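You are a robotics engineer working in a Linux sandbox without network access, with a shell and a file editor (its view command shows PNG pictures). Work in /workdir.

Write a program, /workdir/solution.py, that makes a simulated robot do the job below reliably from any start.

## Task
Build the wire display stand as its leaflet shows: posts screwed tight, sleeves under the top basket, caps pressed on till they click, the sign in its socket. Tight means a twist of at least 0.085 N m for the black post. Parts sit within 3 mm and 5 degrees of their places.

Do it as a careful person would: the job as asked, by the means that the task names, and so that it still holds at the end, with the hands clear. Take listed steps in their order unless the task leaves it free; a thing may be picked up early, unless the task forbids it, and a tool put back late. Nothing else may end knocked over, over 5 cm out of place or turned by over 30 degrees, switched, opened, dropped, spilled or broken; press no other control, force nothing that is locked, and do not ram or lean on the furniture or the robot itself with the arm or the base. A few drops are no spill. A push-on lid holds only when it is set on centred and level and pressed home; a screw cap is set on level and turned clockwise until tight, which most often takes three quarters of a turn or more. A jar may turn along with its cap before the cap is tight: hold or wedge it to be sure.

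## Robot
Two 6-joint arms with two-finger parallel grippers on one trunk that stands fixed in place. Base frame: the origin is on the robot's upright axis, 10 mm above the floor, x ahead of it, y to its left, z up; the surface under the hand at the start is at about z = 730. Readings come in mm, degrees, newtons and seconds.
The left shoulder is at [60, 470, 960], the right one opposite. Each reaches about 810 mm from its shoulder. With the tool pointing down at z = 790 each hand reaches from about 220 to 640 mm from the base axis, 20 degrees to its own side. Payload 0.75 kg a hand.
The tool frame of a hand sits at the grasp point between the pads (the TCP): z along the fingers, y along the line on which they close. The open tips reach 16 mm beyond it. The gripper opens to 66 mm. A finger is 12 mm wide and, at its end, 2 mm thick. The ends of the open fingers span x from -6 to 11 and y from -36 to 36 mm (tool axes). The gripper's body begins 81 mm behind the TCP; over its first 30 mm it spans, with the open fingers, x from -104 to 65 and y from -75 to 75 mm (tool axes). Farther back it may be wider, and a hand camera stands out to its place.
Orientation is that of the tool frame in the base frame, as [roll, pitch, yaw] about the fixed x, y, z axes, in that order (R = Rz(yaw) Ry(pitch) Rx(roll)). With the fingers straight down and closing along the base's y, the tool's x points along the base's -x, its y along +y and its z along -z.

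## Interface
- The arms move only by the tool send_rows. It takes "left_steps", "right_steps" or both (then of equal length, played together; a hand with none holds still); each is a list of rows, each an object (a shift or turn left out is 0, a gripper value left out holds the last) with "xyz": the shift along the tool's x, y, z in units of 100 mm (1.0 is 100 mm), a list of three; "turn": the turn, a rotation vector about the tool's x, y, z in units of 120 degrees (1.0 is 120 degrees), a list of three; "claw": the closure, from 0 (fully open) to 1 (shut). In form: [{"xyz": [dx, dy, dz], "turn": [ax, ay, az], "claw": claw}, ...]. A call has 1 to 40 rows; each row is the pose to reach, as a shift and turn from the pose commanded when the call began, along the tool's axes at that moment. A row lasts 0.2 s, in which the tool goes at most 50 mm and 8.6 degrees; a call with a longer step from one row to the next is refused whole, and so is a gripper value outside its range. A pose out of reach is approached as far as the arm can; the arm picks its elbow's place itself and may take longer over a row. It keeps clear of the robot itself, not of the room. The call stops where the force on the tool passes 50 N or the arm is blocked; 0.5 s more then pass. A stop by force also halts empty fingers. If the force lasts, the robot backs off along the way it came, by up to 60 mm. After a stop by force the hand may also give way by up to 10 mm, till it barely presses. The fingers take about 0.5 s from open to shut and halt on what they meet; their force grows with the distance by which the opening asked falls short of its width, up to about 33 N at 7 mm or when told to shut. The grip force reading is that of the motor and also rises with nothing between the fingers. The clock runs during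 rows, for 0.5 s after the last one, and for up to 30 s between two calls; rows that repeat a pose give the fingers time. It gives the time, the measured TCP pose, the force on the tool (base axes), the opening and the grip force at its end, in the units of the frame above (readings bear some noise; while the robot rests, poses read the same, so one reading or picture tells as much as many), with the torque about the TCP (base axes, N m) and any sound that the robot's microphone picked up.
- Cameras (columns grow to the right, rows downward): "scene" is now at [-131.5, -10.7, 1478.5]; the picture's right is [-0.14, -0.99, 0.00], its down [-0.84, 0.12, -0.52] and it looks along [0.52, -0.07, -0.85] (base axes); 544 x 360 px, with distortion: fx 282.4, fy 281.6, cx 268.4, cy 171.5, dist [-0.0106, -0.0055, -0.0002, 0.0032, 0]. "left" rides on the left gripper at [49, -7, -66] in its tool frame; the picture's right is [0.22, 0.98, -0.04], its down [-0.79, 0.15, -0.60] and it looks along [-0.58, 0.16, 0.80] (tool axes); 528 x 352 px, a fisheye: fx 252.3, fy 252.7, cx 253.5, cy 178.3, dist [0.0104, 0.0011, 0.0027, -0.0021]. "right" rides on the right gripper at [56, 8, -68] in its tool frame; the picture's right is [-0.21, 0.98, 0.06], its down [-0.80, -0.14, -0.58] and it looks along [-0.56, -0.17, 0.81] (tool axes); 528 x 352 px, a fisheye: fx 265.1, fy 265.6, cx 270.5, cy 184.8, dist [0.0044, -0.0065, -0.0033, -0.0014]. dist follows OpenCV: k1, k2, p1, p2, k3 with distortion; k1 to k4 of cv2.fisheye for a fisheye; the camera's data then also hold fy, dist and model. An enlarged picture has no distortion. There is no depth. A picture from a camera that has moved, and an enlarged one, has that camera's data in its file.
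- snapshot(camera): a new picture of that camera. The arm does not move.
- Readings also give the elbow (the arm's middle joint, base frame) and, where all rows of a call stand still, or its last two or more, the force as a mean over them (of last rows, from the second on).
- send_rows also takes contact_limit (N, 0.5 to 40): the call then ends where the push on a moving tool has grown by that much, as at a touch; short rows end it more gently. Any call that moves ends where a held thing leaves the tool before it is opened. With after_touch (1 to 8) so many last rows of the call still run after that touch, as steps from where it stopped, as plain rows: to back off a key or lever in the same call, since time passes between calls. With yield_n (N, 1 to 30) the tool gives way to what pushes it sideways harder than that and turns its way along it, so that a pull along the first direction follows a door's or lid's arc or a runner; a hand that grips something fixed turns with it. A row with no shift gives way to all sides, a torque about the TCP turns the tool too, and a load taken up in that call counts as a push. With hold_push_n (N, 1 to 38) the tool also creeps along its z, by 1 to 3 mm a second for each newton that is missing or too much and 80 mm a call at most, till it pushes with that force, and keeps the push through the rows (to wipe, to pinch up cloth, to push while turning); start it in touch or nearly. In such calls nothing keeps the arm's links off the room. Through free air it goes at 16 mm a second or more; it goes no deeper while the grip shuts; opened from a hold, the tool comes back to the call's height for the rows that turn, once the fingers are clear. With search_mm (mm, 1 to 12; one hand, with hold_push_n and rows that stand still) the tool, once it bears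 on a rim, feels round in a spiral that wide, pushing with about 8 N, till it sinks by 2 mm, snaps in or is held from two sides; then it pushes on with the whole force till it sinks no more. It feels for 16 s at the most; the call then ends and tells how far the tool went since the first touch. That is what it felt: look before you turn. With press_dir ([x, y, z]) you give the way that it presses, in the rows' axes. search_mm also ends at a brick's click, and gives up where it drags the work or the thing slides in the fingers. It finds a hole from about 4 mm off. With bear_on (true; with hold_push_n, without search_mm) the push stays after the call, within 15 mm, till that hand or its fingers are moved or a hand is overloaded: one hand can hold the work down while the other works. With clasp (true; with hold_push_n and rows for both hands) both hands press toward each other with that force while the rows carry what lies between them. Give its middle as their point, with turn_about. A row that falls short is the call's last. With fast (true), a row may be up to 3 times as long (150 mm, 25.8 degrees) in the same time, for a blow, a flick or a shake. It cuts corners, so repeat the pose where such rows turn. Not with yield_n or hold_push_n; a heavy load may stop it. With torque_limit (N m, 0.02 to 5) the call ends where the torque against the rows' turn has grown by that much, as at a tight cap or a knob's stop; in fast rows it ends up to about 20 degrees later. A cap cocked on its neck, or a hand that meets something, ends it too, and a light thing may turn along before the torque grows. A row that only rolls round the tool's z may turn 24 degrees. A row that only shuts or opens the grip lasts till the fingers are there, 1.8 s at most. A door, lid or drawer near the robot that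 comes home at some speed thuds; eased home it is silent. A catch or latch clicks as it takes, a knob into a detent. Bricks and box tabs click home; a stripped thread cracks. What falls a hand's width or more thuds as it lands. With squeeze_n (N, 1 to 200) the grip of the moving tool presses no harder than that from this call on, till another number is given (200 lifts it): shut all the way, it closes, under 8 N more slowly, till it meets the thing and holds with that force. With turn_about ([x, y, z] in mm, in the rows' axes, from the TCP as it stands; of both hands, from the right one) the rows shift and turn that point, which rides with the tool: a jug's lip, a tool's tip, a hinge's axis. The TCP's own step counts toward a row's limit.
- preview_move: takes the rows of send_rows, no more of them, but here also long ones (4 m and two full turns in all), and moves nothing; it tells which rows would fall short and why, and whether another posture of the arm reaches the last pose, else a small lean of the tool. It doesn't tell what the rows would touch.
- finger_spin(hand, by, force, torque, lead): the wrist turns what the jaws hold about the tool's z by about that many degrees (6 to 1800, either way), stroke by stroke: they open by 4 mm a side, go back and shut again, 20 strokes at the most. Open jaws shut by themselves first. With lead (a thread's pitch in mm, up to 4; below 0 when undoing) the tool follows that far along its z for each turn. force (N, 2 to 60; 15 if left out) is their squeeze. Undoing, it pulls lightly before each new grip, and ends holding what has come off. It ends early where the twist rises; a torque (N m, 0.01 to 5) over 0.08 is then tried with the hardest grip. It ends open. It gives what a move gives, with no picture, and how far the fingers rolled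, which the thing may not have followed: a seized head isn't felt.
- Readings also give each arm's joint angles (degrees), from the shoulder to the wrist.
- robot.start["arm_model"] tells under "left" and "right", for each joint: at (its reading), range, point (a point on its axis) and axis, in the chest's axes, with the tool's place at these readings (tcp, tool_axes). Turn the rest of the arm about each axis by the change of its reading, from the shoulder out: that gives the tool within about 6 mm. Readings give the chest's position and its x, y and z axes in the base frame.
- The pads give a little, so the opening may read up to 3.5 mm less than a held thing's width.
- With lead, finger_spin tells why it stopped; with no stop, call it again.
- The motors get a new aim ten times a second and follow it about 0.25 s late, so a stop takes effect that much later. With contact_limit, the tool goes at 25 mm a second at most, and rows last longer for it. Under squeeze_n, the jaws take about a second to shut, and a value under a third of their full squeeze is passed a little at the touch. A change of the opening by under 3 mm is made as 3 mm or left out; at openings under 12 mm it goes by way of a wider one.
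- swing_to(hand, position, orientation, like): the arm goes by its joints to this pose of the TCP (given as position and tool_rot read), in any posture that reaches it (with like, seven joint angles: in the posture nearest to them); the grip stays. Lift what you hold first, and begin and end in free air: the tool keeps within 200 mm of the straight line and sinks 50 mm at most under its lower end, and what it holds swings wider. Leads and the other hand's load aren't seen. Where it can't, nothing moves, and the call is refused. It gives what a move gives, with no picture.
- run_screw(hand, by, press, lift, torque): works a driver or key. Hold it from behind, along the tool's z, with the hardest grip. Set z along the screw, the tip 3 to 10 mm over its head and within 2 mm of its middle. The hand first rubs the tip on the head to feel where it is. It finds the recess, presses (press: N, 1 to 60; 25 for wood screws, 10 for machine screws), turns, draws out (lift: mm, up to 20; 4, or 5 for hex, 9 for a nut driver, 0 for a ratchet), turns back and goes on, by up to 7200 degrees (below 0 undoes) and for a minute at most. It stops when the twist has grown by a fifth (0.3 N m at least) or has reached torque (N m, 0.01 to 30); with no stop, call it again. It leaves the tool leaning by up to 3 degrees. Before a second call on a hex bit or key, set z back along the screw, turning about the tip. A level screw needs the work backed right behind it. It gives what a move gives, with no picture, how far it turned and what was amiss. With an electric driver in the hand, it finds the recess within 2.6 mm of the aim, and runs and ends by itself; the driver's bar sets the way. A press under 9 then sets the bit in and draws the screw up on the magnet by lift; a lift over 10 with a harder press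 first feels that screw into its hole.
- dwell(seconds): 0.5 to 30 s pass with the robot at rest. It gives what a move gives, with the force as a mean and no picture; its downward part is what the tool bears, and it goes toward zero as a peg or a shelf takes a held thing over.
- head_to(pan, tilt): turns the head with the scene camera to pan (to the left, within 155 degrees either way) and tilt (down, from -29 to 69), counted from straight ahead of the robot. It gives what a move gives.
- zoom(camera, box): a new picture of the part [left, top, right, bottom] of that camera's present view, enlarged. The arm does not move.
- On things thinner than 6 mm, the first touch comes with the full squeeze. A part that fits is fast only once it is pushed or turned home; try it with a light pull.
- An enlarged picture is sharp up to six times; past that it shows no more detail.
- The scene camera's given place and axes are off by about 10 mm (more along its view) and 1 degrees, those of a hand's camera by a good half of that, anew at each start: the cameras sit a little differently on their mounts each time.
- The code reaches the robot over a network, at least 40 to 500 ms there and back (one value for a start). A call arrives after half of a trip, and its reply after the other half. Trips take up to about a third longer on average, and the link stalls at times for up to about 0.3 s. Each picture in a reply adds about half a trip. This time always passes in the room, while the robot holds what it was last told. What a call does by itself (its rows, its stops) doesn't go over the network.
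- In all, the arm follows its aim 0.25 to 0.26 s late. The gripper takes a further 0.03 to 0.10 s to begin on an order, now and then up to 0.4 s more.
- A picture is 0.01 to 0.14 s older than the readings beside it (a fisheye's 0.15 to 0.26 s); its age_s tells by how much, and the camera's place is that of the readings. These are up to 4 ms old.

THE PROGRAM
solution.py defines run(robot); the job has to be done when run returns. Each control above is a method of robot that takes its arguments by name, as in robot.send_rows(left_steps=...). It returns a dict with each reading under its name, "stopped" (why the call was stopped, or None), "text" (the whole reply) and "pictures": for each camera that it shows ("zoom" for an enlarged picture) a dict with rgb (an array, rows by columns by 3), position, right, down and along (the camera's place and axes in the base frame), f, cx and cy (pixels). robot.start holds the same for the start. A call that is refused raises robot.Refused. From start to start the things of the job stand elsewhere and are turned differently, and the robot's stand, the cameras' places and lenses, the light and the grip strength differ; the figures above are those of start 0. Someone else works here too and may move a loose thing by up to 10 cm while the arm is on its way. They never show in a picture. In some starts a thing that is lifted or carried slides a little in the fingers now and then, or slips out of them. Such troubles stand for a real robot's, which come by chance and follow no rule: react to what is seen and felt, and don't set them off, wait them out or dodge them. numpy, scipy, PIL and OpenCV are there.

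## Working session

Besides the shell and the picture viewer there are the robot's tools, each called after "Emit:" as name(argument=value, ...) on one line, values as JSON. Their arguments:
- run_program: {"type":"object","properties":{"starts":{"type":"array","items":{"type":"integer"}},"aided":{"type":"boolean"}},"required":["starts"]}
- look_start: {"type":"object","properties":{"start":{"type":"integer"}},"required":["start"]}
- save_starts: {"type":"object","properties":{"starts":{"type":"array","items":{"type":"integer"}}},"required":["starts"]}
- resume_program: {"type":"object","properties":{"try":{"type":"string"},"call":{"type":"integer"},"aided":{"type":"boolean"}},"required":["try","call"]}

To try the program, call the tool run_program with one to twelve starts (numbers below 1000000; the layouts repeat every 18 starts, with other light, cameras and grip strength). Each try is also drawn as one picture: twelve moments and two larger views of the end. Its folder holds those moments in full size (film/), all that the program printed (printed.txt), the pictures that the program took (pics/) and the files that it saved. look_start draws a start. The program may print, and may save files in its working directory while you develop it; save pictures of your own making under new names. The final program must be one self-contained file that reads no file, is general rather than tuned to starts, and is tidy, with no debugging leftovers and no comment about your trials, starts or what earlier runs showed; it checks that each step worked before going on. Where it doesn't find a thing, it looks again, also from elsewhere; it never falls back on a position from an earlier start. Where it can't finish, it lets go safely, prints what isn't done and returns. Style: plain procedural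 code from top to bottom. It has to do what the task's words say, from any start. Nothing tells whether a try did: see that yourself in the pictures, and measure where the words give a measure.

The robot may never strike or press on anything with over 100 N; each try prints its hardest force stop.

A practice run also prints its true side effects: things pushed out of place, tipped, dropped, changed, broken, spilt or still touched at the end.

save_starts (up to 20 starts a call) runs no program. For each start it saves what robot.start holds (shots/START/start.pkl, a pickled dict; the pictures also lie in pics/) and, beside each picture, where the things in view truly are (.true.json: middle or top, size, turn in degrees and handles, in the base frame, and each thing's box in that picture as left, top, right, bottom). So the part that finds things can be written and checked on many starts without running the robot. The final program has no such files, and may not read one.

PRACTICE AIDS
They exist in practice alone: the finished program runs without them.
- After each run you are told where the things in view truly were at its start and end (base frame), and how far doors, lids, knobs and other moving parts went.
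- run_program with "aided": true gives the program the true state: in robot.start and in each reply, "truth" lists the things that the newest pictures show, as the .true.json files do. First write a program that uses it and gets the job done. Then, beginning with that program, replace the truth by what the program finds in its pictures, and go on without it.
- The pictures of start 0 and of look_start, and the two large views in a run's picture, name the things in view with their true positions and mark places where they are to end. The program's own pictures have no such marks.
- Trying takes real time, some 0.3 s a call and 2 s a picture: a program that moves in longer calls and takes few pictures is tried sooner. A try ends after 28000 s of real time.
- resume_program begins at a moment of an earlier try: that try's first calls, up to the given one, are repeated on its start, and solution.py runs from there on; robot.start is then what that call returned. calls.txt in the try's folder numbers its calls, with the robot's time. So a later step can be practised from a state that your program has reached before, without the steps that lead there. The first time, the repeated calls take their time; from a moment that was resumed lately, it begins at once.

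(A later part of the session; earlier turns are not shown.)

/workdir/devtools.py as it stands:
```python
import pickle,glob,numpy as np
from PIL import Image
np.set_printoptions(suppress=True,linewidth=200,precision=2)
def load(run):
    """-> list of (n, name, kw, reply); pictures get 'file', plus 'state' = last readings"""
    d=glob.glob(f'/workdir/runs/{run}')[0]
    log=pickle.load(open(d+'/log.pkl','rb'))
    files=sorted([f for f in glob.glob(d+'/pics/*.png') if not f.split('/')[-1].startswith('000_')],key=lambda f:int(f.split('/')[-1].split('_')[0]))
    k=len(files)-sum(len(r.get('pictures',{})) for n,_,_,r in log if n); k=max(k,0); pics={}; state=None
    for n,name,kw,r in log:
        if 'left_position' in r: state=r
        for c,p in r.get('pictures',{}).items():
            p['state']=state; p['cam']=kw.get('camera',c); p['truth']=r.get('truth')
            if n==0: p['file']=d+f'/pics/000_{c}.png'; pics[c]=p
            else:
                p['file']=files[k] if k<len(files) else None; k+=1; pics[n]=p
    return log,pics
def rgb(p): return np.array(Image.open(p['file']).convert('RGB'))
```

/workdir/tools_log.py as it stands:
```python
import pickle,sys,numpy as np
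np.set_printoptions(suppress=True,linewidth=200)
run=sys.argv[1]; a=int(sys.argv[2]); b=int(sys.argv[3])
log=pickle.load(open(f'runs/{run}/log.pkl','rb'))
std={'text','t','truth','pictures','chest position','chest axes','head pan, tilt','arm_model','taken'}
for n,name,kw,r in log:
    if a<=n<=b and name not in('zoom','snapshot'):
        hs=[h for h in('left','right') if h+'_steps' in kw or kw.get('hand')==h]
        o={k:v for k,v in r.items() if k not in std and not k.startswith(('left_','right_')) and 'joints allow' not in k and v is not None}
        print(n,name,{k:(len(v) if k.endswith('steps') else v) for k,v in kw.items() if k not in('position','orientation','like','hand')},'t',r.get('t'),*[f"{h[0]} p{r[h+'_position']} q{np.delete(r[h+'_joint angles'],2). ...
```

```bash
cd /workdir; cat runs/027_start10/notes.txt; ls runs/027_start10/pics | tail -20; cat sheet.py; cat tmp/off.py
```

```text
0 MARK place
5   fit 5 basket 0.92 663 [-0.21 -0.01 -0.06] [0.33 0.14 0.09]
8   fit 8 basket 0.94 797 [-0.06  0.03  0.1 ] [-0.01  0.3  -0.12]
10 close in basket [-0.82  0.41 -0.03]
11 grip left basket 3.40 [0.75 0.   0.24]
24   fit 24 basket 0.54 398 [ 0.78 -0.29  0.27] [-0.4   1.77 -1.23]
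24 MARK park
24 MARK clear
28   fit 28 base 0.81 427 [-0.06  0.17  0.01] [-0.66  1.29 -0.65]
31   fit 31 base 0.80 344 [-0.07 -0.01 -0.08] [ 0.19 -0.21 -0.15]
33 close in base [ 0.03 -0.03  0.02]
34 grip left base 3.60 [-0.03 -0.   -0.01]
43   fit 43 base 0.66 369 [0.34 0.47 0.67] [0.04 2.04 0.14]
43   fit 43 basket 0.18 153 [-0.2  -0.11  0.5 ] [13.54  6.55  2.65]
slide_base:2109 <run_path>.Trouble: the base is not where it was slid to
193_left.json
193_left.png
198_zoom.json
198_zoom.png
202_zoom.json
202_zoom.png
220_zoom.json
220_zoom.png
224_zoom.json
224_zoom.png
228_zoom.json
228_zoom.png
241_zoom.json
241_zoom.png
import sys,glob
from devtools import *
from PIL import Image,ImageDraw
run=sys.argv[1]; cols=int(sys.argv[2]); w=int(sys.argv[3]); ids=sys.argv[4:]
log,pics=load(run); ims=[]
if len(ids)==1 and '-' in ids[0]:
    a,b=map(int,ids[0].split('-')); ids=[str(n) for n in pics if isinstance(n,int) and a<=n<=b]
for i in ids:
    im=Image.open(pics[int(i)]['file']).convert('RGB')
    im=im.resize((w,int(im.size[1]*w/im.size[0])),Image.LANCZOS); ImageDraw.Draw(im).text((3,3),i+' '+pics[int(i)]['cam'],fill=(255,255,0)); ims.append(im)
h=max(im.size[1] for im in ims); W=Image.new('RGB',(w*cols,h*((len(ims)+cols-1)//cols)))
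for j,im in enumerate(ims): W.paste(im,((j%cols)*w,(j//cols)*h))
W.save('tmp/s.png')
import os; os.environ['OMP_NUM_THREADS']='1'
import sys,pickle,zlib,glob,time,json
sys.path.insert(0,'/workdir')
import devtools, lib
from lib import *
from PIL import Image
np.set_printoptions(suppress=True,linewidth=200,precision=2,legacy='1.25')
lib.note=lambda job,*a: print(*['%.2f'%w if isinstance(w,(float,np.floating)) else w for w in a]) if job.get('verbose',1) else None
def load_job(run,mark=None,views=True):
    d=glob.glob(f'/workdir/runs/{run}')[0]
    ex=pickle.load(open(d+'/extra.pkl','rb'))
    n,blob=ex['marks'][mark or list(ex['marks'])[-1]]
    job=pickle.loads(zlib.decompress(blob)); job['views']=[]; job['n']=n
    for h in HANDS: job[h]['lens']['rgb']=np.zeros(job[h]['lens']['shape'],np.uint8)
    log,files=devtools.load(run)
    job['log']=log; job['ex']=ex
    def pic(k):
        p=dict(ex['pics'][k]); p.setdefault('other arm',np.zeros((0,4))); p['rgb']=devtools.rgb(files[k]); return locate_camera(job,p)
    job['pic']=pic
    if views: job['views']=[pic(k) for k,p in ex['pics'].items() if p.get('model')=='fisheye' and k<=n]
    return job
def truths(job,upto=None):
    out=[]
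    for n,name,kw,r in job['log']:
        if upto and n>upto: break
        for t in r.get('truth') or []:
            if 'centre' in t and not any(o['name']==t['name'] and np.allclose(o['centre'],t['centre'],atol=3) for o in out): out.append(t)
    return out
def save(ims,cols=3,name='/workdir/tmp/s.png',w=None):
    ims=[np.dstack([i]*3) if i.ndim==2 else i for i in ims]
    ims=[np.clip(i*255,0,255).astype(np.uint8) if i.dtype!=np.uint8 else i for i in ims]
    if w: ims=[cv2.resize(i,(w,int(i.shape[0]*w/i.shape[1])),interpolation=cv2.INTER_AREA) for i in ims]
    h=max(i.shape[0] for i in ims); w=max(i.shape[1] for i in ims)
    W=np.zeros((h*((len(ims)+cols-1)//cols),w*cols,3),np.uint8)
    for j,i in enumerate(ims): W[j//cols*h:,j%cols*w:][:i.shape[0],:i.shape[1]]=i
    Image.fromarray(W).save(name)
def overlay(p,last=None):
    im=p['rgb'].copy()
    for px,good,sw in p.get('dbg',[])[-(last or 99):]:
        for q,g in zip(px,good): cv2.circle(im,(int(q[0]*8),int(q[1]*8)),8,(0,255,0) if g else (255,0,255),-1,shift=3)
    cv2.putText(im,'%d %s'%(p['n'],p['hand'][0]),(4,20),0,0.7,(255,255,0),2)
    return im
NAMES={'base':'stand base','basket':'top basket','sign':'price sign','post':'black post','sleeve':'tapered sleeve','cap':'post cap'}
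def check(job,T):
    o={}
    for t in job['things']:
        c=np.array([u['centre'][:2] for u in T if u['name']==NAMES[t['kind']]]); d=t['pose'][:2,3]-c; o.setdefault(t['kind'],[]).append(d[np.argmin(length(d))])
    return ' '.join('%s%s'%(k,np.round(length(np.array(v))).astype(int)) for k,v in o.items())
def draw_plan(job,k=0.55,extra=()):
    W,H=int(1200*k),int(540*k); im=np.full((H,W,3),255,np.uint8)
    px=lambda p:(int((660-p[1])*k),int((790-p[0])*k))
    for sy in (470,-470): cv2.circle(im,px((60,sy)),int(568*k),(0,200,0),1)
    cv2.polylines(im,[np.array([px(apply(job['corner'],p)) for p in ([600,0,0],[0,0,0],[0,1200,0])])],False,(0,0,255),1)
    def dp(p,col):
        cx,cy,c,s,hx,hy,r,b,t=p
        if hx==0: cv2.circle(im,px((cx,cy)),int(r*k),col,-1)
        else: cv2.polylines(im,[np.array([px((cx+c*hx*a-s*hy*b,cy+s*hx*a+c*hy*b)) for a,b in ((1,1),(1,-1),(-1,-1),(-1,1))])],True,col,1)
    for p in job['clutter']: dp(p,(220,140,0))
    for t in job['things']:
        for p in thing_prisms(job,t['kind'],t['pose']): dp(p,{'cap':(255,0,0),'sleeve':(150,150,150),'sign':(255,0,0),'basket':(200,0,200)}.get(t['kind'],(0,0,0)))
    for kind,fr,col in extra:
        for p in thing_prisms(job,kind,fr): dp(p,col)
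    cv2.rectangle(im,(0,0),(W-1,H-1),(0,0,0),1)
    return im
```

```bash
cd /workdir; cat src/vis.py
```

```text
# ---------------------------------------------------------------- pictures

# Cross sections of a finger: z, least and most x, inner and outer y from the pad.
FINGER_SECTIONS = np.array([[16.5, -3.5, 8.5, 0, 2.5], [-5, -10, 14, 0, 11], [-55, -26, 27, 4, 31], [-75, -28, 29, 4, 37]])


def middle_pixel(pic):
    return np.array([pic["cx"], pic["cy"]]) - (0.75 if pic.get("model") == "fisheye" else 0.5)


def project(pic, points):
    """Pixels of points given in the camera's frame."""
    x, y, z = points[..., 0], points[..., 1], points[..., 2]
    if pic.get("model") == "fisheye":
        off = np.maximum(np.hypot(x, y), 1e-9)
        angle = np.minimum(np.arctan2(off, z), 1.45)
        gain = angle * np.polyval(np.append(pic["dist"][::-1], 1.0), angle ** 2) / off
    else:
        gain = 1.0 / np.maximum(z, 0.15 * np.hypot(x, y) + 1e-9)
    return np.stack([pic["f"] * gain * x, pic.get("fy", pic["f"]) * gain * y], -1) + middle_pixel(pic)


def rays(pic, pixels):
    """Unit directions, in the camera's frame, through these pixels."""
    pixels = np.asarray(pixels, float) - middle_pixel(pic)
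    x, y = pixels[..., 0] / pic["f"], pixels[..., 1] / pic.get("fy", pic["f"])
    if pic.get("model") != "fisheye":
        return unit(np.stack([x, y, np.ones_like(x)], -1))
    angle = bent = np.maximum(np.hypot(x, y), 1e-9)
    for _ in range(6):
        angle = bent / np.polyval(np.append(pic["dist"][::-1], 1.0), np.minimum(angle, 1.45) ** 2)
    return np.stack([np.sin(angle) * x / bent, np.sin(angle) * y / bent, np.cos(angle)], -1)


def pixels_of(pic, points):
    return project(pic, apply(inverse(pic["pose"]), points))


def points_at_height(pic, pixels, height):
    ways = rays(pic, pixels) @ pic["pose"][:3, :3].T
    return pic["pose"][:3, 3] + ways * (height - pic["pose"][2, 3]) / np.minimum(ways[..., 2:], -1e-3)


def sample(image, pixels, outside=None):
    """The image's values at these pixels; beyond its border, the given value or else the nearest one."""
    flat = np.asarray(pixels, np.float32).reshape(-1, 2)
    padded = np.zeros((-(-max(len(flat), 1) // 1000) * 1000, 2), np.float32)
    padded[:len(flat)] = flat
    out = cv2.remap(image, padded.reshape(-1, 1000, 2), None, cv2.INTER_LINEAR, borderValue=outside or 0,
                    borderMode=cv2.BORDER_REPLICATE if outside is None else cv2.BORDER_CONSTANT)
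    return out.reshape((-1,) + image.shape[2:])[:len(flat)].reshape(np.shape(pixels)[:-1] + image.shape[2:])


def disc(radius):
    return cv2.getStructuringElement(cv2.MORPH_ELLIPSE, (2 * int(radius) + 1,) * 2)


def hidden_pixels(pic, mount):
    """Mask of the hand's own fingers and of the fisheye's dark corners."""
    mask = np.zeros(pic["rgb"].shape[:2], np.uint8)
    if pic.get("model") == "fisheye":
        mask = cv2.circle(mask + 255, (int(pic["cx"]), int(pic["cy"])), 262, 0, -1)
    for side in (1, -1):
        for first, last in zip(FINGER_SECTIONS, FINGER_SECTIONS[1:]):
            points = [[x, side * (pic["width"] / 2 + y), z] for z, least, most, *ys in np.linspace(first, last, 6)
                      for x in np.linspace(least, most, 4) for y in ys]
            pixels = np.round(project(pic, apply(inverse(mount), points))).astype(np.int32)
            cv2.fillConvexPoly(mask, cv2.convexHull(pixels), 255)
    return cv2.dilate(mask, disc(1 + pic["f"] / 150))


def locate_camera(job, pic):
    arm = job[pic["hand"]]
    pic["tool"] = forward(pic["hand"], pic["q"] + joint_errors(arm["errors"], pic["gravity"], pic["way"]))
    pic["pose"] = pic["tool"] @ arm["mount"]
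    pic["hidden"] = hidden_pixels(pic, arm["mount"])
    for ball in placed_balls(inverse(pic["pose"]), pic["other arm"]):
        if ball[2] > 1.5 * ball[3]:
            pixels = project(pic, ball[:3] + 1.15 * ball[3] * unit(grid(*[(-1, 0, 1)] * 3)))
            cv2.fillConvexPoly(pic["hidden"], cv2.convexHull(np.round(pixels).astype(np.int32)), 255)
    return pic


def take_picture(job, hand, points=None, least=45):
    """A picture from a hand's camera: the whole view, or enlarged round the given points."""
    arm = job[hand]
    rest(job)
    if points is None:
        pic = job["robot"].snapshot(camera=hand)["pictures"][hand]
    else:
        size = np.array(arm["lens"]["rgb"].shape[1::-1])
        pixels = project(arm["lens"], apply(inverse(true_tool(job, hand) @ arm["mount"]), np.reshape(points, (-1, 3))))
        pixels = np.clip(pixels, 0, size)
        half = np.clip(np.ptp(pixels, axis=0).max() / 2 + 12, least, 140)
        middle = np.clip((pixels.min(0) + pixels.max(0)) / 2, half + np.array([30, 0]), size - half - [30, 0])
        pic = job["robot"].zoom(camera=hand, box=[int(v) for v in (*(middle - half), *(middle + half))])["pictures"]["zoom"]
    pic["n"] = job["robot"].n  #dev
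    other = OTHER[hand]
    pic["other arm"] = arm_balls(other, true_joints(job, other), hand_balls(job, other, job[other]["width"]))
    return locate_camera(job, dict(pic, hand=hand, **{key: arm[key] for key in ("q", "way", "gravity", "width")}))


def tints(pic):
    """The picture's colours as shares of the blue table's, which takes out exposure and colour cast."""
    if "tints" not in pic:
        colours = cv2.GaussianBlur(pic["rgb"].astype(np.float32), (0, 0), 0.6) + 2
        some = colours[::4, ::4][pic["hidden"][::4, ::4] == 0]
        blue = some[(some[:, 2] > 1.14 * some[:, 0]) & (some[:, 2] > 0.9 * some[:, 1]) & (some[:, 2] > 62)]
        if len(blue) < 0.03 * len(some):
            blue = np.percentile(some, 85, axis=0, keepdims=True) * [0.45, 0.6, 0.8]
        pic["tints"] = colours / np.percentile(blue, 60, axis=0).astype(np.float32)
    return pic["tints"]


# ---------------------------------------------------------------- fitting shapes made of round rods to pictures

def moved(frame, rods):
    return np.hstack([apply(frame, rods[:, :3]), apply(frame, rods[:, 3:6]), rods[:, 6:]])


def circle_axes(rods):
    axis = unit(rods[:, 3:6] - rods[:, :3])
    across = unit(np.cross(axis, rods[:, :3] + [1e-4, 2e-4, 0.0]))
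    return axis, across, np.cross(axis, across)


def silhouette(pic, shape, frame, fine=1):
    """Mask of the pixels that a shape covers at this pose in the camera's frame."""
    mask = np.zeros(np.array(pic["rgb"].shape[:2]) * fine, np.uint8)
    rods = moved(frame, shape[0])
    pieces = [apply(frame, np.linspace(line[:-1], line[1:], 5).reshape(-1, 3)) for line, _ in shape[1]]
    _, across, toward = circle_axes(rods)
    turn = np.linspace(0, 2 * np.pi, 28, endpoint=False)[:, None]
    for one, ring in zip(rods, across[:, None] * np.cos(turn) + toward[:, None] * np.sin(turn)):
        t = np.linspace(0, 1, 2 + int(length(one[3:6] - one[:3]) / 30))[:, None, None]
        points = one[:3] + t * (one[3:6] - one[:3]) + ring * (one[6] + t * (one[7] - one[6]))
        pieces += list(np.hstack([points[:-1], points[1:]]))
    for points in pieces:
        if points[:, 2].min() > 5:
            pixels = np.round(((project(pic, points) + 0.5) * fine - 0.5) * 8).astype(np.int32)
            cv2.fillConvexPoly(mask, cv2.convexHull(pixels), 255, shift=3)
    return mask


def outline(pic, rods):
    """Points, tangents and outward normals along the contours of rods, as the camera sees them."""
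    axis, across, toward = circle_axes(rods)
    span = length(rods[:, 3:6] - rods[:, :3])
    spacing = 2.5 * length(rods[:, :3] + rods[:, 3:6]) / pic["f"]
    slope = (rods[:, 7] - rods[:, 6]) / span
    level = -np.sum(rods[:, :3] * axis, axis=1)
    lean = (rods[:, 6] + slope * level) / np.maximum(-np.sum(rods[:, :3] * toward, axis=1), 1e-6)
    pieces = []
    counts = np.clip(np.round(span / spacing), 0, 70).astype(int)
    i = np.repeat(np.arange(len(rods)), counts)
    t = np.concatenate([(np.arange(n) + 0.5) / max(n, 1) for n in counts])[:, None]
    s = np.clip(lean[i], -1, 1)[:, None]
    for side in (1.0, -1.0):
        out = side * across[i] * np.sqrt(1 - s ** 2) + toward[i] * s
        points = rods[i, :3] + t * span[i, None] * axis[i] + out * (rods[i, 6:7] + t * (rods[i, 7:8] - rods[i, 6:7]))
        pieces.append((points, unit(axis[i] + out * slope[i, None]), out, np.abs(lean[i]) < 1))
    counts = np.where(rods[:, 6] > 3.0, np.clip(2 * np.pi * rods[:, 6] / spacing, 16, 120), 0).astype(int)
    i = np.repeat(np.arange(len(rods)), counts)
    turn = np.concatenate([2 * np.pi * (np.arange(n) + 0.5) / max(n, 1) for n in counts])[:, None]
    out = across[i] * np.cos(turn) + toward[i] * np.sin(turn)
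    for end, sign in ((0, -1.0), (1, 1.0)):
        points = rods[i, 3 * end:3 * end + 3] + out * rods[i, 6 + end, None]
        face_seen, wall_seen = sign * (level[i] - end * span[i]) > 0, np.sin(turn[:, 0]) > lean[i]
        pieces.append((points, np.cross(axis[i], out), out + sign * axis[i], face_seen != wall_seen))
    points, tangents, outward, real = (np.concatenate(piece) for piece in zip(*pieces))
    normals = unit(np.cross(points, tangents))
    normals *= np.sign(np.sum(normals * outward, axis=1))[:, None]
    return points[real], tangents[real], normals[real]


def contour_pixels(pic, points, tangents, normals):
    """Pixels of contour points, the outward direction there, and the pixels to a millimetre."""
    pixels = project(pic, points)
    along = unit(project(pic, points + 0.1 * tangents) - pixels)
    out = np.stack([-along[:, 1], along[:, 0]], -1)
    gain = np.sum(out * (project(pic, points + 0.1 * normals) - pixels), axis=1) * 10
    return pixels, out * np.sign(gain)[:, None], np.abs(gain)


def visible_outline(pic, shape, frame, hidden):
    """The points of a shape's contour and of its faces' edges that are in view, with tangents and normals."""
    pieces = [np.zeros((3, 0, 3))]
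    if len(shape[0]):
        contour = np.array(outline(pic, moved(frame, shape[0])))
        pixels, out, _ = contour_pixels(pic, *contour)
        own = silhouette(pic, shape, frame, 2)
        pieces.append(contour[:, np.all([sample(own, (pixels + gap * out) * 2 + 0.5) < 100 for gap in (1.5, 3.0)], axis=0)])
    for line, facing in shape[1]:
        line = apply(frame, line)
        for first, last in zip(line, line[1:]):
            if unit(first) @ frame[:3, :3] @ facing < -0.12:
                count = 1 + int(length(project(pic, last) - project(pic, first)) / 5)
                points = first + (last - first) * (np.arange(count)[:, None] + 0.5) / count
                tangents = np.tile(unit(last - first), (count, 1))
                pieces.append(np.array([points, tangents, unit(np.cross(points, tangents))]))
    contour = np.concatenate(pieces, axis=1)
    pixels, out, _ = contour_pixels(pic, *contour)
    keep = (contour[0, :, 2] > 15) & np.all((pixels > 4) & (pixels < np.array(hidden.shape[::-1]) - 5), axis=1)
    return contour[:, keep & (sample(hidden, pixels + 2 * out) < 100) & (sample(hidden, pixels - out) < 100)]


def find_edges(pic, image, points, tangents, normals, reach, contrast=0.03):
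    """For each contour point, the plane through the camera and the nearest edge, and that edge's strength.

    In an image with one channel an edge is a rise outward; with more channels it is any change.
    """
    pixels, out, gain = contour_pixels(pic, points, tangents, normals)
    steps = np.arange(-np.ceil(reach) - 1.5, np.ceil(reach) + 1.6, 0.5)
    profile = sample(image, pixels[:, None] + steps[:, None] * out[:, None])
    rise = (profile[:, 4:] + profile[:, 3:-1] - profile[:, 1:-3] - profile[:, :-4]) / 3
    rise = length(rise) if rise.ndim == 3 else rise
    before, here, after = rise[:, :-2], rise[:, 1:-1], rise[:, 2:]
    peak = (here >= before) & (here > after) & (here > contrast)
    best = np.argmax(peak * np.sqrt(np.abs(here)) * np.exp(-0.5 * (steps[3:-3] / (0.8 * reach)) ** 2), axis=1)
    row = np.arange(len(points))
    a, b, c = before[row, best], here[row, best], after[row, best]
    offset = steps[3:-3][best] + 0.25 * np.clip((a - c) / np.minimum(a - 2 * b + c, -1e-9), -1, 1)
    planes = unit(np.cross(rays(pic, pixels + offset[:, None] * out), tangents))
    planes *= (np.sign(np.sum(planes * normals, axis=1)) * gain)[:, None]
    return planes, peak[row, best] * np.clip(b / (3 * contrast), 0, 1)


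def fit_shape(pic, image, shape, frame, doubt, reaches, hidden=None, start=None):
    """Move a shape from its expected pose (frame, in the camera's) till its contours lie on the image's edges.

    doubt is the covariance of that pose: turns, then shifts, in the shape's own axes. Returns the pose
    found, what the picture alone tells of it (an inverse covariance), and how many points found their edge.
    """
    expected, frame = frame, frame if start is None else start
    trust = np.linalg.inv(doubt)
    blur = max(0.5, pic["f"] / length(frame[:3, 3]) * 0.12)
    for turn, reach in enumerate(reaches):
        if turn in (0, len(reaches) - 2):
            points, tangents, normals = visible_outline(pic, shape, frame, pic["hidden"] if hidden is None else hidden)
            if len(points) < 10:
                return {"pose": expected, "told": np.zeros((6, 6)), "share": 0.0, "count": 0}
            local = apply(inverse(frame), points), tangents @ frame[:3, :3], normals @ frame[:3, :3]
        planes, found = find_edges(pic, image, apply(frame, local[0]), local[1] @ frame[:3, :3].T,
                                   local[2] @ frame[:3, :3].T, max(reach, 3 * blur))
        swell = 0.0
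        for spread in np.maximum(reach * np.array([0.7, 0.4, 0.25]), blur):
            error = np.sum(planes * apply(frame, local[0]), axis=1) + swell
            weight = found / (1 + (error / spread) ** 2) ** 2 / (1 + 4 * spread ** 2)
            turned = planes @ frame[:3, :3]
            slopes = np.hstack([np.radians(np.cross(local[0], turned)), turned, np.ones((len(error), 1))])
            told, pull = slopes.T @ (slopes * weight[:, None]), slopes.T @ (weight * error)
            told[6, 6] += 2.0 / blur ** 2
            change = inverse(expected) @ frame
            pull += np.append(trust @ np.append(vector_of(change[:3, :3]), change[:3, 3]), 2.0 / blur ** 2 * swell)
            step = -np.linalg.solve(told + np.pad(trust, (0, 1)), pull)
            frame = frame @ pose(rot_of(step[:3]), step[3:6])
            swell += step[6]
    good = found * (np.abs(np.sum(planes * apply(frame, local[0]), axis=1) + swell) < 1.6 * blur)
    pic.setdefault("dbg", []).append((project(pic, apply(frame, local[0])), good > 0, swell))  #dev
    pic["close"] = np.mean(found * np.exp(-((np.sum(planes * apply(frame, local[0]), axis=1) + swell) / 0.9) ** 2))  #dev
    return {"pose": frame, "told": told[:6, :6] - np.outer(told[:6, 6], told[6, :6]) / told[6, 6],
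            "share": good.mean(), "count": good.sum()}


def motion_in(frame):
    """The matrix that carries a small turn and shift over into the axes of the given frame."""
    back = frame[:3, :3].T
    return np.block([[back, np.zeros((3, 3))], [back @ np.radians(np.cross(np.eye(3), frame[:3, 3])).T, back]])


def doubt_of(degrees, millimetres, frame=np.eye(4)):
    """Covariance of a thing's pose from turns and shifts of the axes in which it has the given frame."""
    return motion_in(frame) * np.append(np.broadcast_to(degrees, 3), np.broadcast_to(millimetres, 3)) ** 2.0 @ motion_in(frame).T


def search_shape(pic, image, shape, frame, doubt, hidden):
    """Among poses that the doubt allows, the one whose contours lie best on edges."""
    chance = np.random.default_rng(3)
    points, _, normals = visible_outline(pic, shape, frame, np.zeros_like(hidden))
    if len(points) < 10:
        return frame
    some = chance.permutation(len(points))[:160]
    gain = pic["f"] / np.median(length(points))
    points, normals = apply(inverse(frame), points[some]), normals[some] @ frame[:3, :3]
    slopes = np.hstack([np.radians(np.cross(points, normals)), normals])
    spread = np.sqrt(np.mean(np.sum(slopes @ doubt * slopes, axis=1)))
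    root, best = np.linalg.cholesky(doubt), np.zeros((20, 6))
    for width in 1.2 * 0.5 ** np.arange(max(1, np.log2(spread / 0.12))):
        gap = np.clip(0.35 * width * spread, 1.5 / gain, 2.5 + 1.5 / gain)
        smooth = cv2.GaussianBlur(image, (0, 0), 0.6 * gap * gain)
        draws = np.vstack([best, np.repeat(best, 30, axis=0) + width * chance.normal(size=(600, 6))])
        frames = frame @ pose(rot_of((draws @ root.T)[:, :3]), (draws @ root.T)[:, 3:])
        outer, inner = (project(pic, apply(frames, points + side * gap * normals)) for side in (1, -1))
        rise = sample(smooth, outer) - sample(smooth, inner)
        strength = np.tanh((length(rise) if rise.ndim == 3 else 2 * rise) / 0.6)
        scores = np.where(sample(hidden, inner, 255) < 100, strength, 0.2).mean(-1) - 0.004 * np.sum(draws ** 2, axis=1)
        best = draws[np.argsort(-scores)[:20]]
    return frames[np.argmax(scores)]


def covered_by(job, pic, things):
    """Mask of the pixels that the hand's fingers or these things take up."""
    mask = np.zeros_like(pic["hidden"])
    for thing in things:
        mask |= silhouette(pic, shape_of(job, thing["kind"]), inverse(pic["pose"]) @ thing["pose"])
    return pic["hidden"] | cv2.dilate(mask, disc(2 + pic["f"] / 250))


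def measure(job, pic, thing, doubt):
    """Fit a thing to a picture near where it is thought to be, leaving out what stands in front of it.

    The base is fitted together with the black parts that are fast on it.
    """
    def distance(one):
        return length(outer_points(job, one).mean(0) - pic["pose"][:3, 3]) - 100 * (one["state"] == "held")

    rods, lines = shape_of(job, thing["kind"])
    joined = [part for part in things_of(job, "post", "basket") if part["state"] == "fitted" and thing is job["base"]]
    for part in joined:
        rods = np.vstack([rods, moved(inverse(thing["pose"]) @ part["pose"], rods_of(job, part["kind"]))])
    in_front = [other for other in things_of(job, "basket", *WANTED) if not any(other is one for one in joined + [thing])
                and other["state"] != "lost" and distance(other) < distance(thing) + 150 * (thing["kind"] not in WANTED)]
    hidden = covered_by(job, pic, in_front)
    image = tints(pic) if thing["kind"] in ("sleeve", "cap", "sign") else tints(pic).max(-1)
    frame = inverse(pic["pose"]) @ thing["pose"]
    start = search_shape(pic, image, (rods, lines), frame, doubt, hidden)
    fit = fit_shape(pic, image, (rods, lines), frame, doubt, (6, 4, 2.5, 1.5, 1.5), hidden, start)
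    return dict(fit, pose=pic["pose"] @ fit["pose"])
```

```bash
cd /workdir; python sheet.py 027_start10 3 500 5 8 24 28 31 43
```

```text
(no output)
```

View /workdir/tmp/s.png

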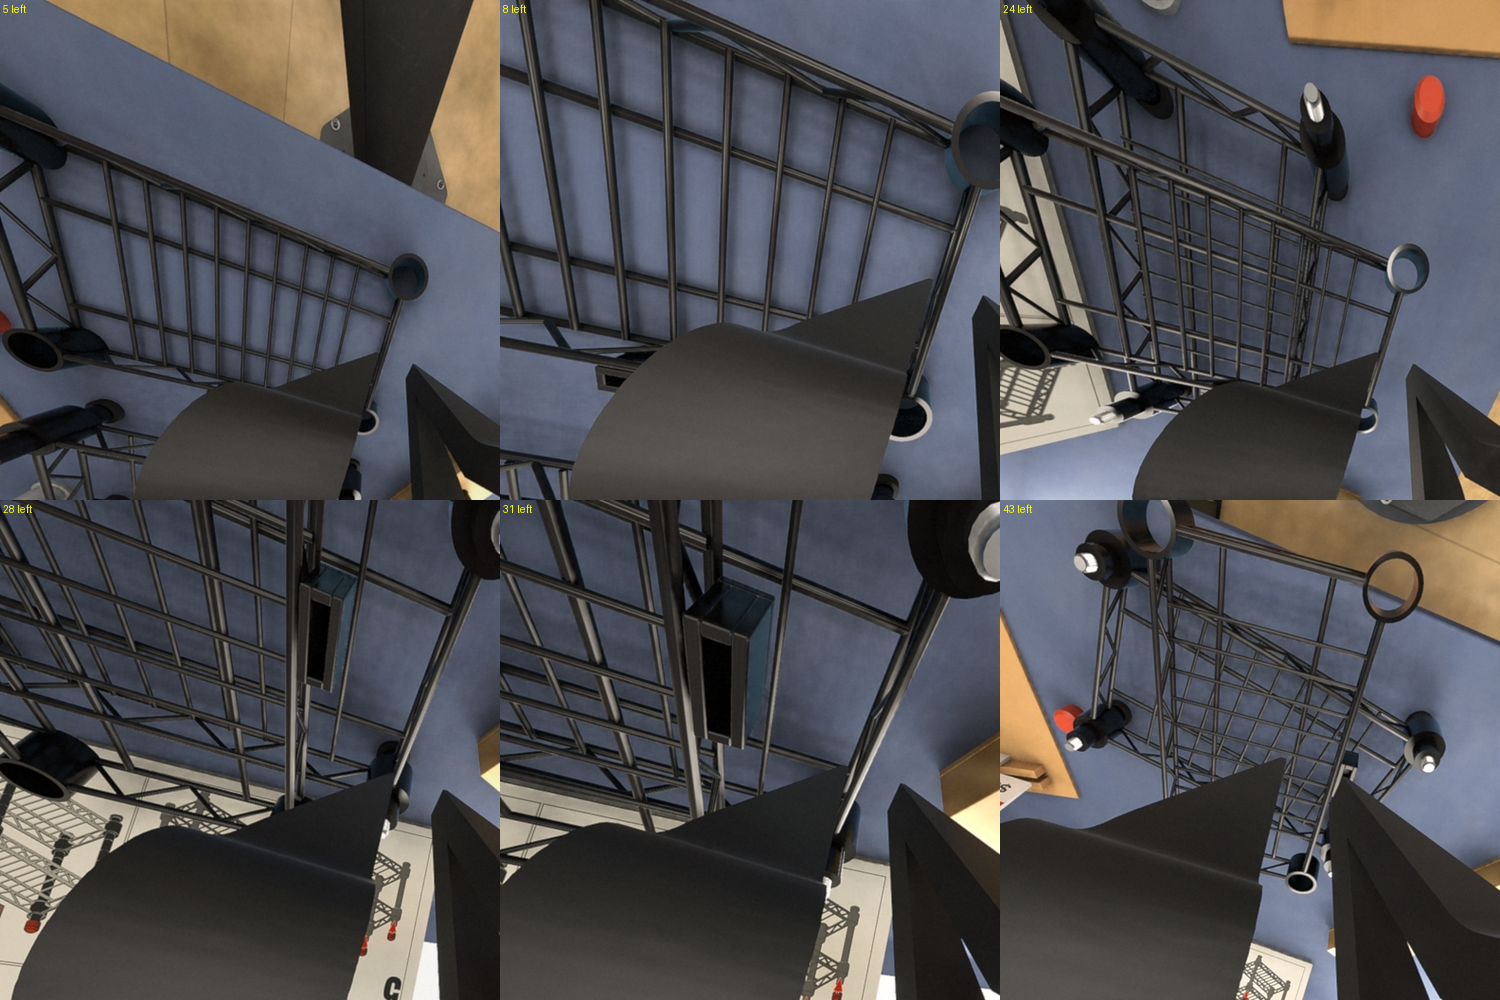

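```bash
cd /workdir; ls runs/027_start10/film; python tools_log.py 027_start10 12 43 | cut -c1-220; python - <<'E'
from PIL import Image
import glob
fs=sorted(glob.glob('runs/027_start10/film/*'))
print(Image.open(fs[0]).size)
E
```

```text
00_190s.png
01_201s.png
02_201s.png
03_212s.png
04_212s.png
05_224s.png
06_224s.png
07_237s.png
08_237s.png
09_251s.png
10_251s.png
11_261s.png
12 send_rows {'left_steps': 12} t 209.3 l p[408.2,111.2,822.3] q[42.7,45.8,65.7,8.0,79.2,42.0] F[1.7,-1.6,-7.9] M[0.11,-0.09,0.02] w3.4 g33.0 {}
13 send_rows {'left_steps': 5} t 211.1 l p[360.3,45.8,898.6] q[48.2,39.6,62.8,17.4,82.2,44.3] F[1.2,-2.4,-6.8] M[0.23,-0.25,0.02] w3.5 g32.8 {}
14 swing_to {} t 211.9 l p[361.0,45.2,898.3] q[48.2,39.6,62.9,17.4,81.8,44.1] F[0.0,-1.0,-3.9] M[0.15,-0.13,0.08] w3.5 g32.7 {}
15 send_rows {'left_steps': 16} t 216.0 l p[466.2,21.1,863.2] q[45.3,49.6,50.4,8.4,67.8,129.7] F[-5.0,4.8,-1.9] M[-0.11,0.23,0.0] w3.5 g33.1 {}
16 swing_to {} t 216.8 l p[465.8,21.6,862.7] q[45.3,50.1,49.5,8.3,68.9,129.7] F[-9.4,9.4,-3.3] M[-0.17,0.18,0.04] w3.5 g32.9 {}
17 dwell {'seconds': 0.5} t 218.0 {}
18 send_rows {'left_steps': 11} t 220.8 l p[464.2,23.5,810.1] q[45.3,53.2,53.9,8.7,61.8,128.4] F[0.5,-0.8,0.6] M[0.17,0.38,0.01] w3.5 g33.2 {}
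19 send_rows {'left_steps': 1} t 221.6 l p[466.1,21.5,813.6] q[45.3,53.3,53.1,8.7,62.1,128.4] F[-3.6,4.1,-4.8] M[-0.07,0.12,0.03] w3.5 g33.4 {}
20 send_rows {'left_steps': 8} t 223.9 l p[465.7,21.8,796.6] q[45.3,54.8,53.3,8.9,60.7,127.8] F[-6.0,7.6,2.5] M[-0.24,-0.07,-0.01] w3.4 g33.0 {}
21 send_rows {'left_steps': 1, 'squeeze_n': 200} t 224.9 l p[464.8,22.2,792.8] q[45.3,55.3,53.1,8.9,60.8,127.6] F[-4.3,5.0,2.1] M[-0.09,-0.11,0.03] w18.5 g0.0 {}
22 send_rows {'left_steps': 12} t 228.0 l p[465.8,22.4,858.9] q[45.3,50.6,49.1,8.2,69.3,129.4] F[0.9,-2.4,-4.7] M[-0.15,-0.07,0.02] w18.5 g0.1 {}
23 dwell {'seconds': 0.5} t 229.1 {}
25 send_rows {'left_steps': 1, 'squeeze_n': 200} t 231.8 l p[466.3,22.1,863.0] q[45.3,50.3,49.1,8.0,69.3,129.9] F[9.1,-9.6,-2.7] M[0.09,0.2,-0.05] w15.3 g0.0 {}
26 swing_to {} t 233.8 l p[593.0,123.3,847.2] q[37.0,59.4,35.4,-13.3,71.8,36.1] F[-10.6,7.3,1.4] M[-0.14,-0.02,-0.03] w15.3 g0.1 {}
27 dwell {'seconds': 0.5} t 235.0 {}
29 send_rows {'left_steps': 7} t 237.3 l p[592.8,123.5,813.4] q[37.0,61.6,37.4,-13.7,68.0,36.9] F[0.2,-0.8,2.9] M[0.08,0.2,0.04] w15.3 g0.0 {}
30 dwell {'seconds': 0.5} t 238.4 {}
32 send_rows {'left_steps': 7} t 240.8 l p[593.3,122.4,786.2] q[37.0,63.7,38.8,-14.0,64.4,37.6] F[0.2,-0.7,2.9] M[0.11,0.18,0.09] w15.3 g0.0 {}
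33 send_rows {'left_steps': 1} t 241.7 l p[594.2,123.1,787.2] q[36.9,63.3,39.2,-14.1,63.9,37.6] F[1.8,-2.0,-4.3] M[-0.17,-0.09,-0.03] w15.3 g0.1 {}
34 send_rows {'left_steps': 1, 'squeeze_n': 200} t 242.7 l p[594.0,123.1,787.6] q[36.9,63.3,39.2,-14.0,64.0,37.5] F[-2.2,0.1,-0.6] M[-0.1,-0.47,-0.08] w3.6 g33.0 {}
35 send_rows {'left_steps': 40} t 251.4 l p[422.4,108.1,786.6] q[50.2,37.7,90.4,-20.8,40.9,57.2] F[8.4,-6.0,0.2] M[0.31,0.08,0.33] w3.8 g33.2 {}
36 send_rows {'left_steps': 3} t 252.7 l p[418.4,105.6,786.9] q[50.8,37.6,90.5,-20.9,41.1,56.9] F[5.9,-5.1,-0.9] M[-0.15,-0.18,0.16] w3.6 g32.8 {}
37 send_rows {'left_steps': 2} t 253.7 l p[416.0,103.3,787.0] q[51.0,37.6,90.5,-20.5,41.1,56.3] F[6.4,-4.1,0.4] M[0.06,0.0,0.17] w3.6 g33.1 {}
38 send_rows {'left_steps': 1} t 254.6 l p[412.2,100.0,786.7] q[51.6,37.6,90.5,-20.4,41.1,56.2] F[4.9,-3.6,-3.3] M[-0.13,-0.17,0.03] w3.6 g33.2 {}
39 send_rows {'left_steps': 1, 'squeeze_n': 200} t 255.5 l p[407.6,95.1,788.6] q[52.3,37.3,90.5,-20.4,41.1,56.1] F[1.2,-0.1,-4.7] M[-0.12,-0.08,-0.05] w15.6 g0.0 {}
40 send_rows {'left_steps': 11} t 258.3 l p[407.6,92.8,851.8] q[52.6,30.6,88.7,-18.2,48.7,52.7] F[1.2,0.0,-4.6] M[-0.13,-0.13,-0.12] w15.6 g0.1 {}
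41 swing_to {} t 259.6 l p[328.8,33.8,939.4] q[60.1,25.5,78.0,-4.9,65.7,62.6] F[0.4,-1.1,-4.4] M[-0.11,-0.13,-0.05] w15.6 g0.0 {}
42 dwell {'seconds': 0.5} t 260.7 {}
(640, 400)
```

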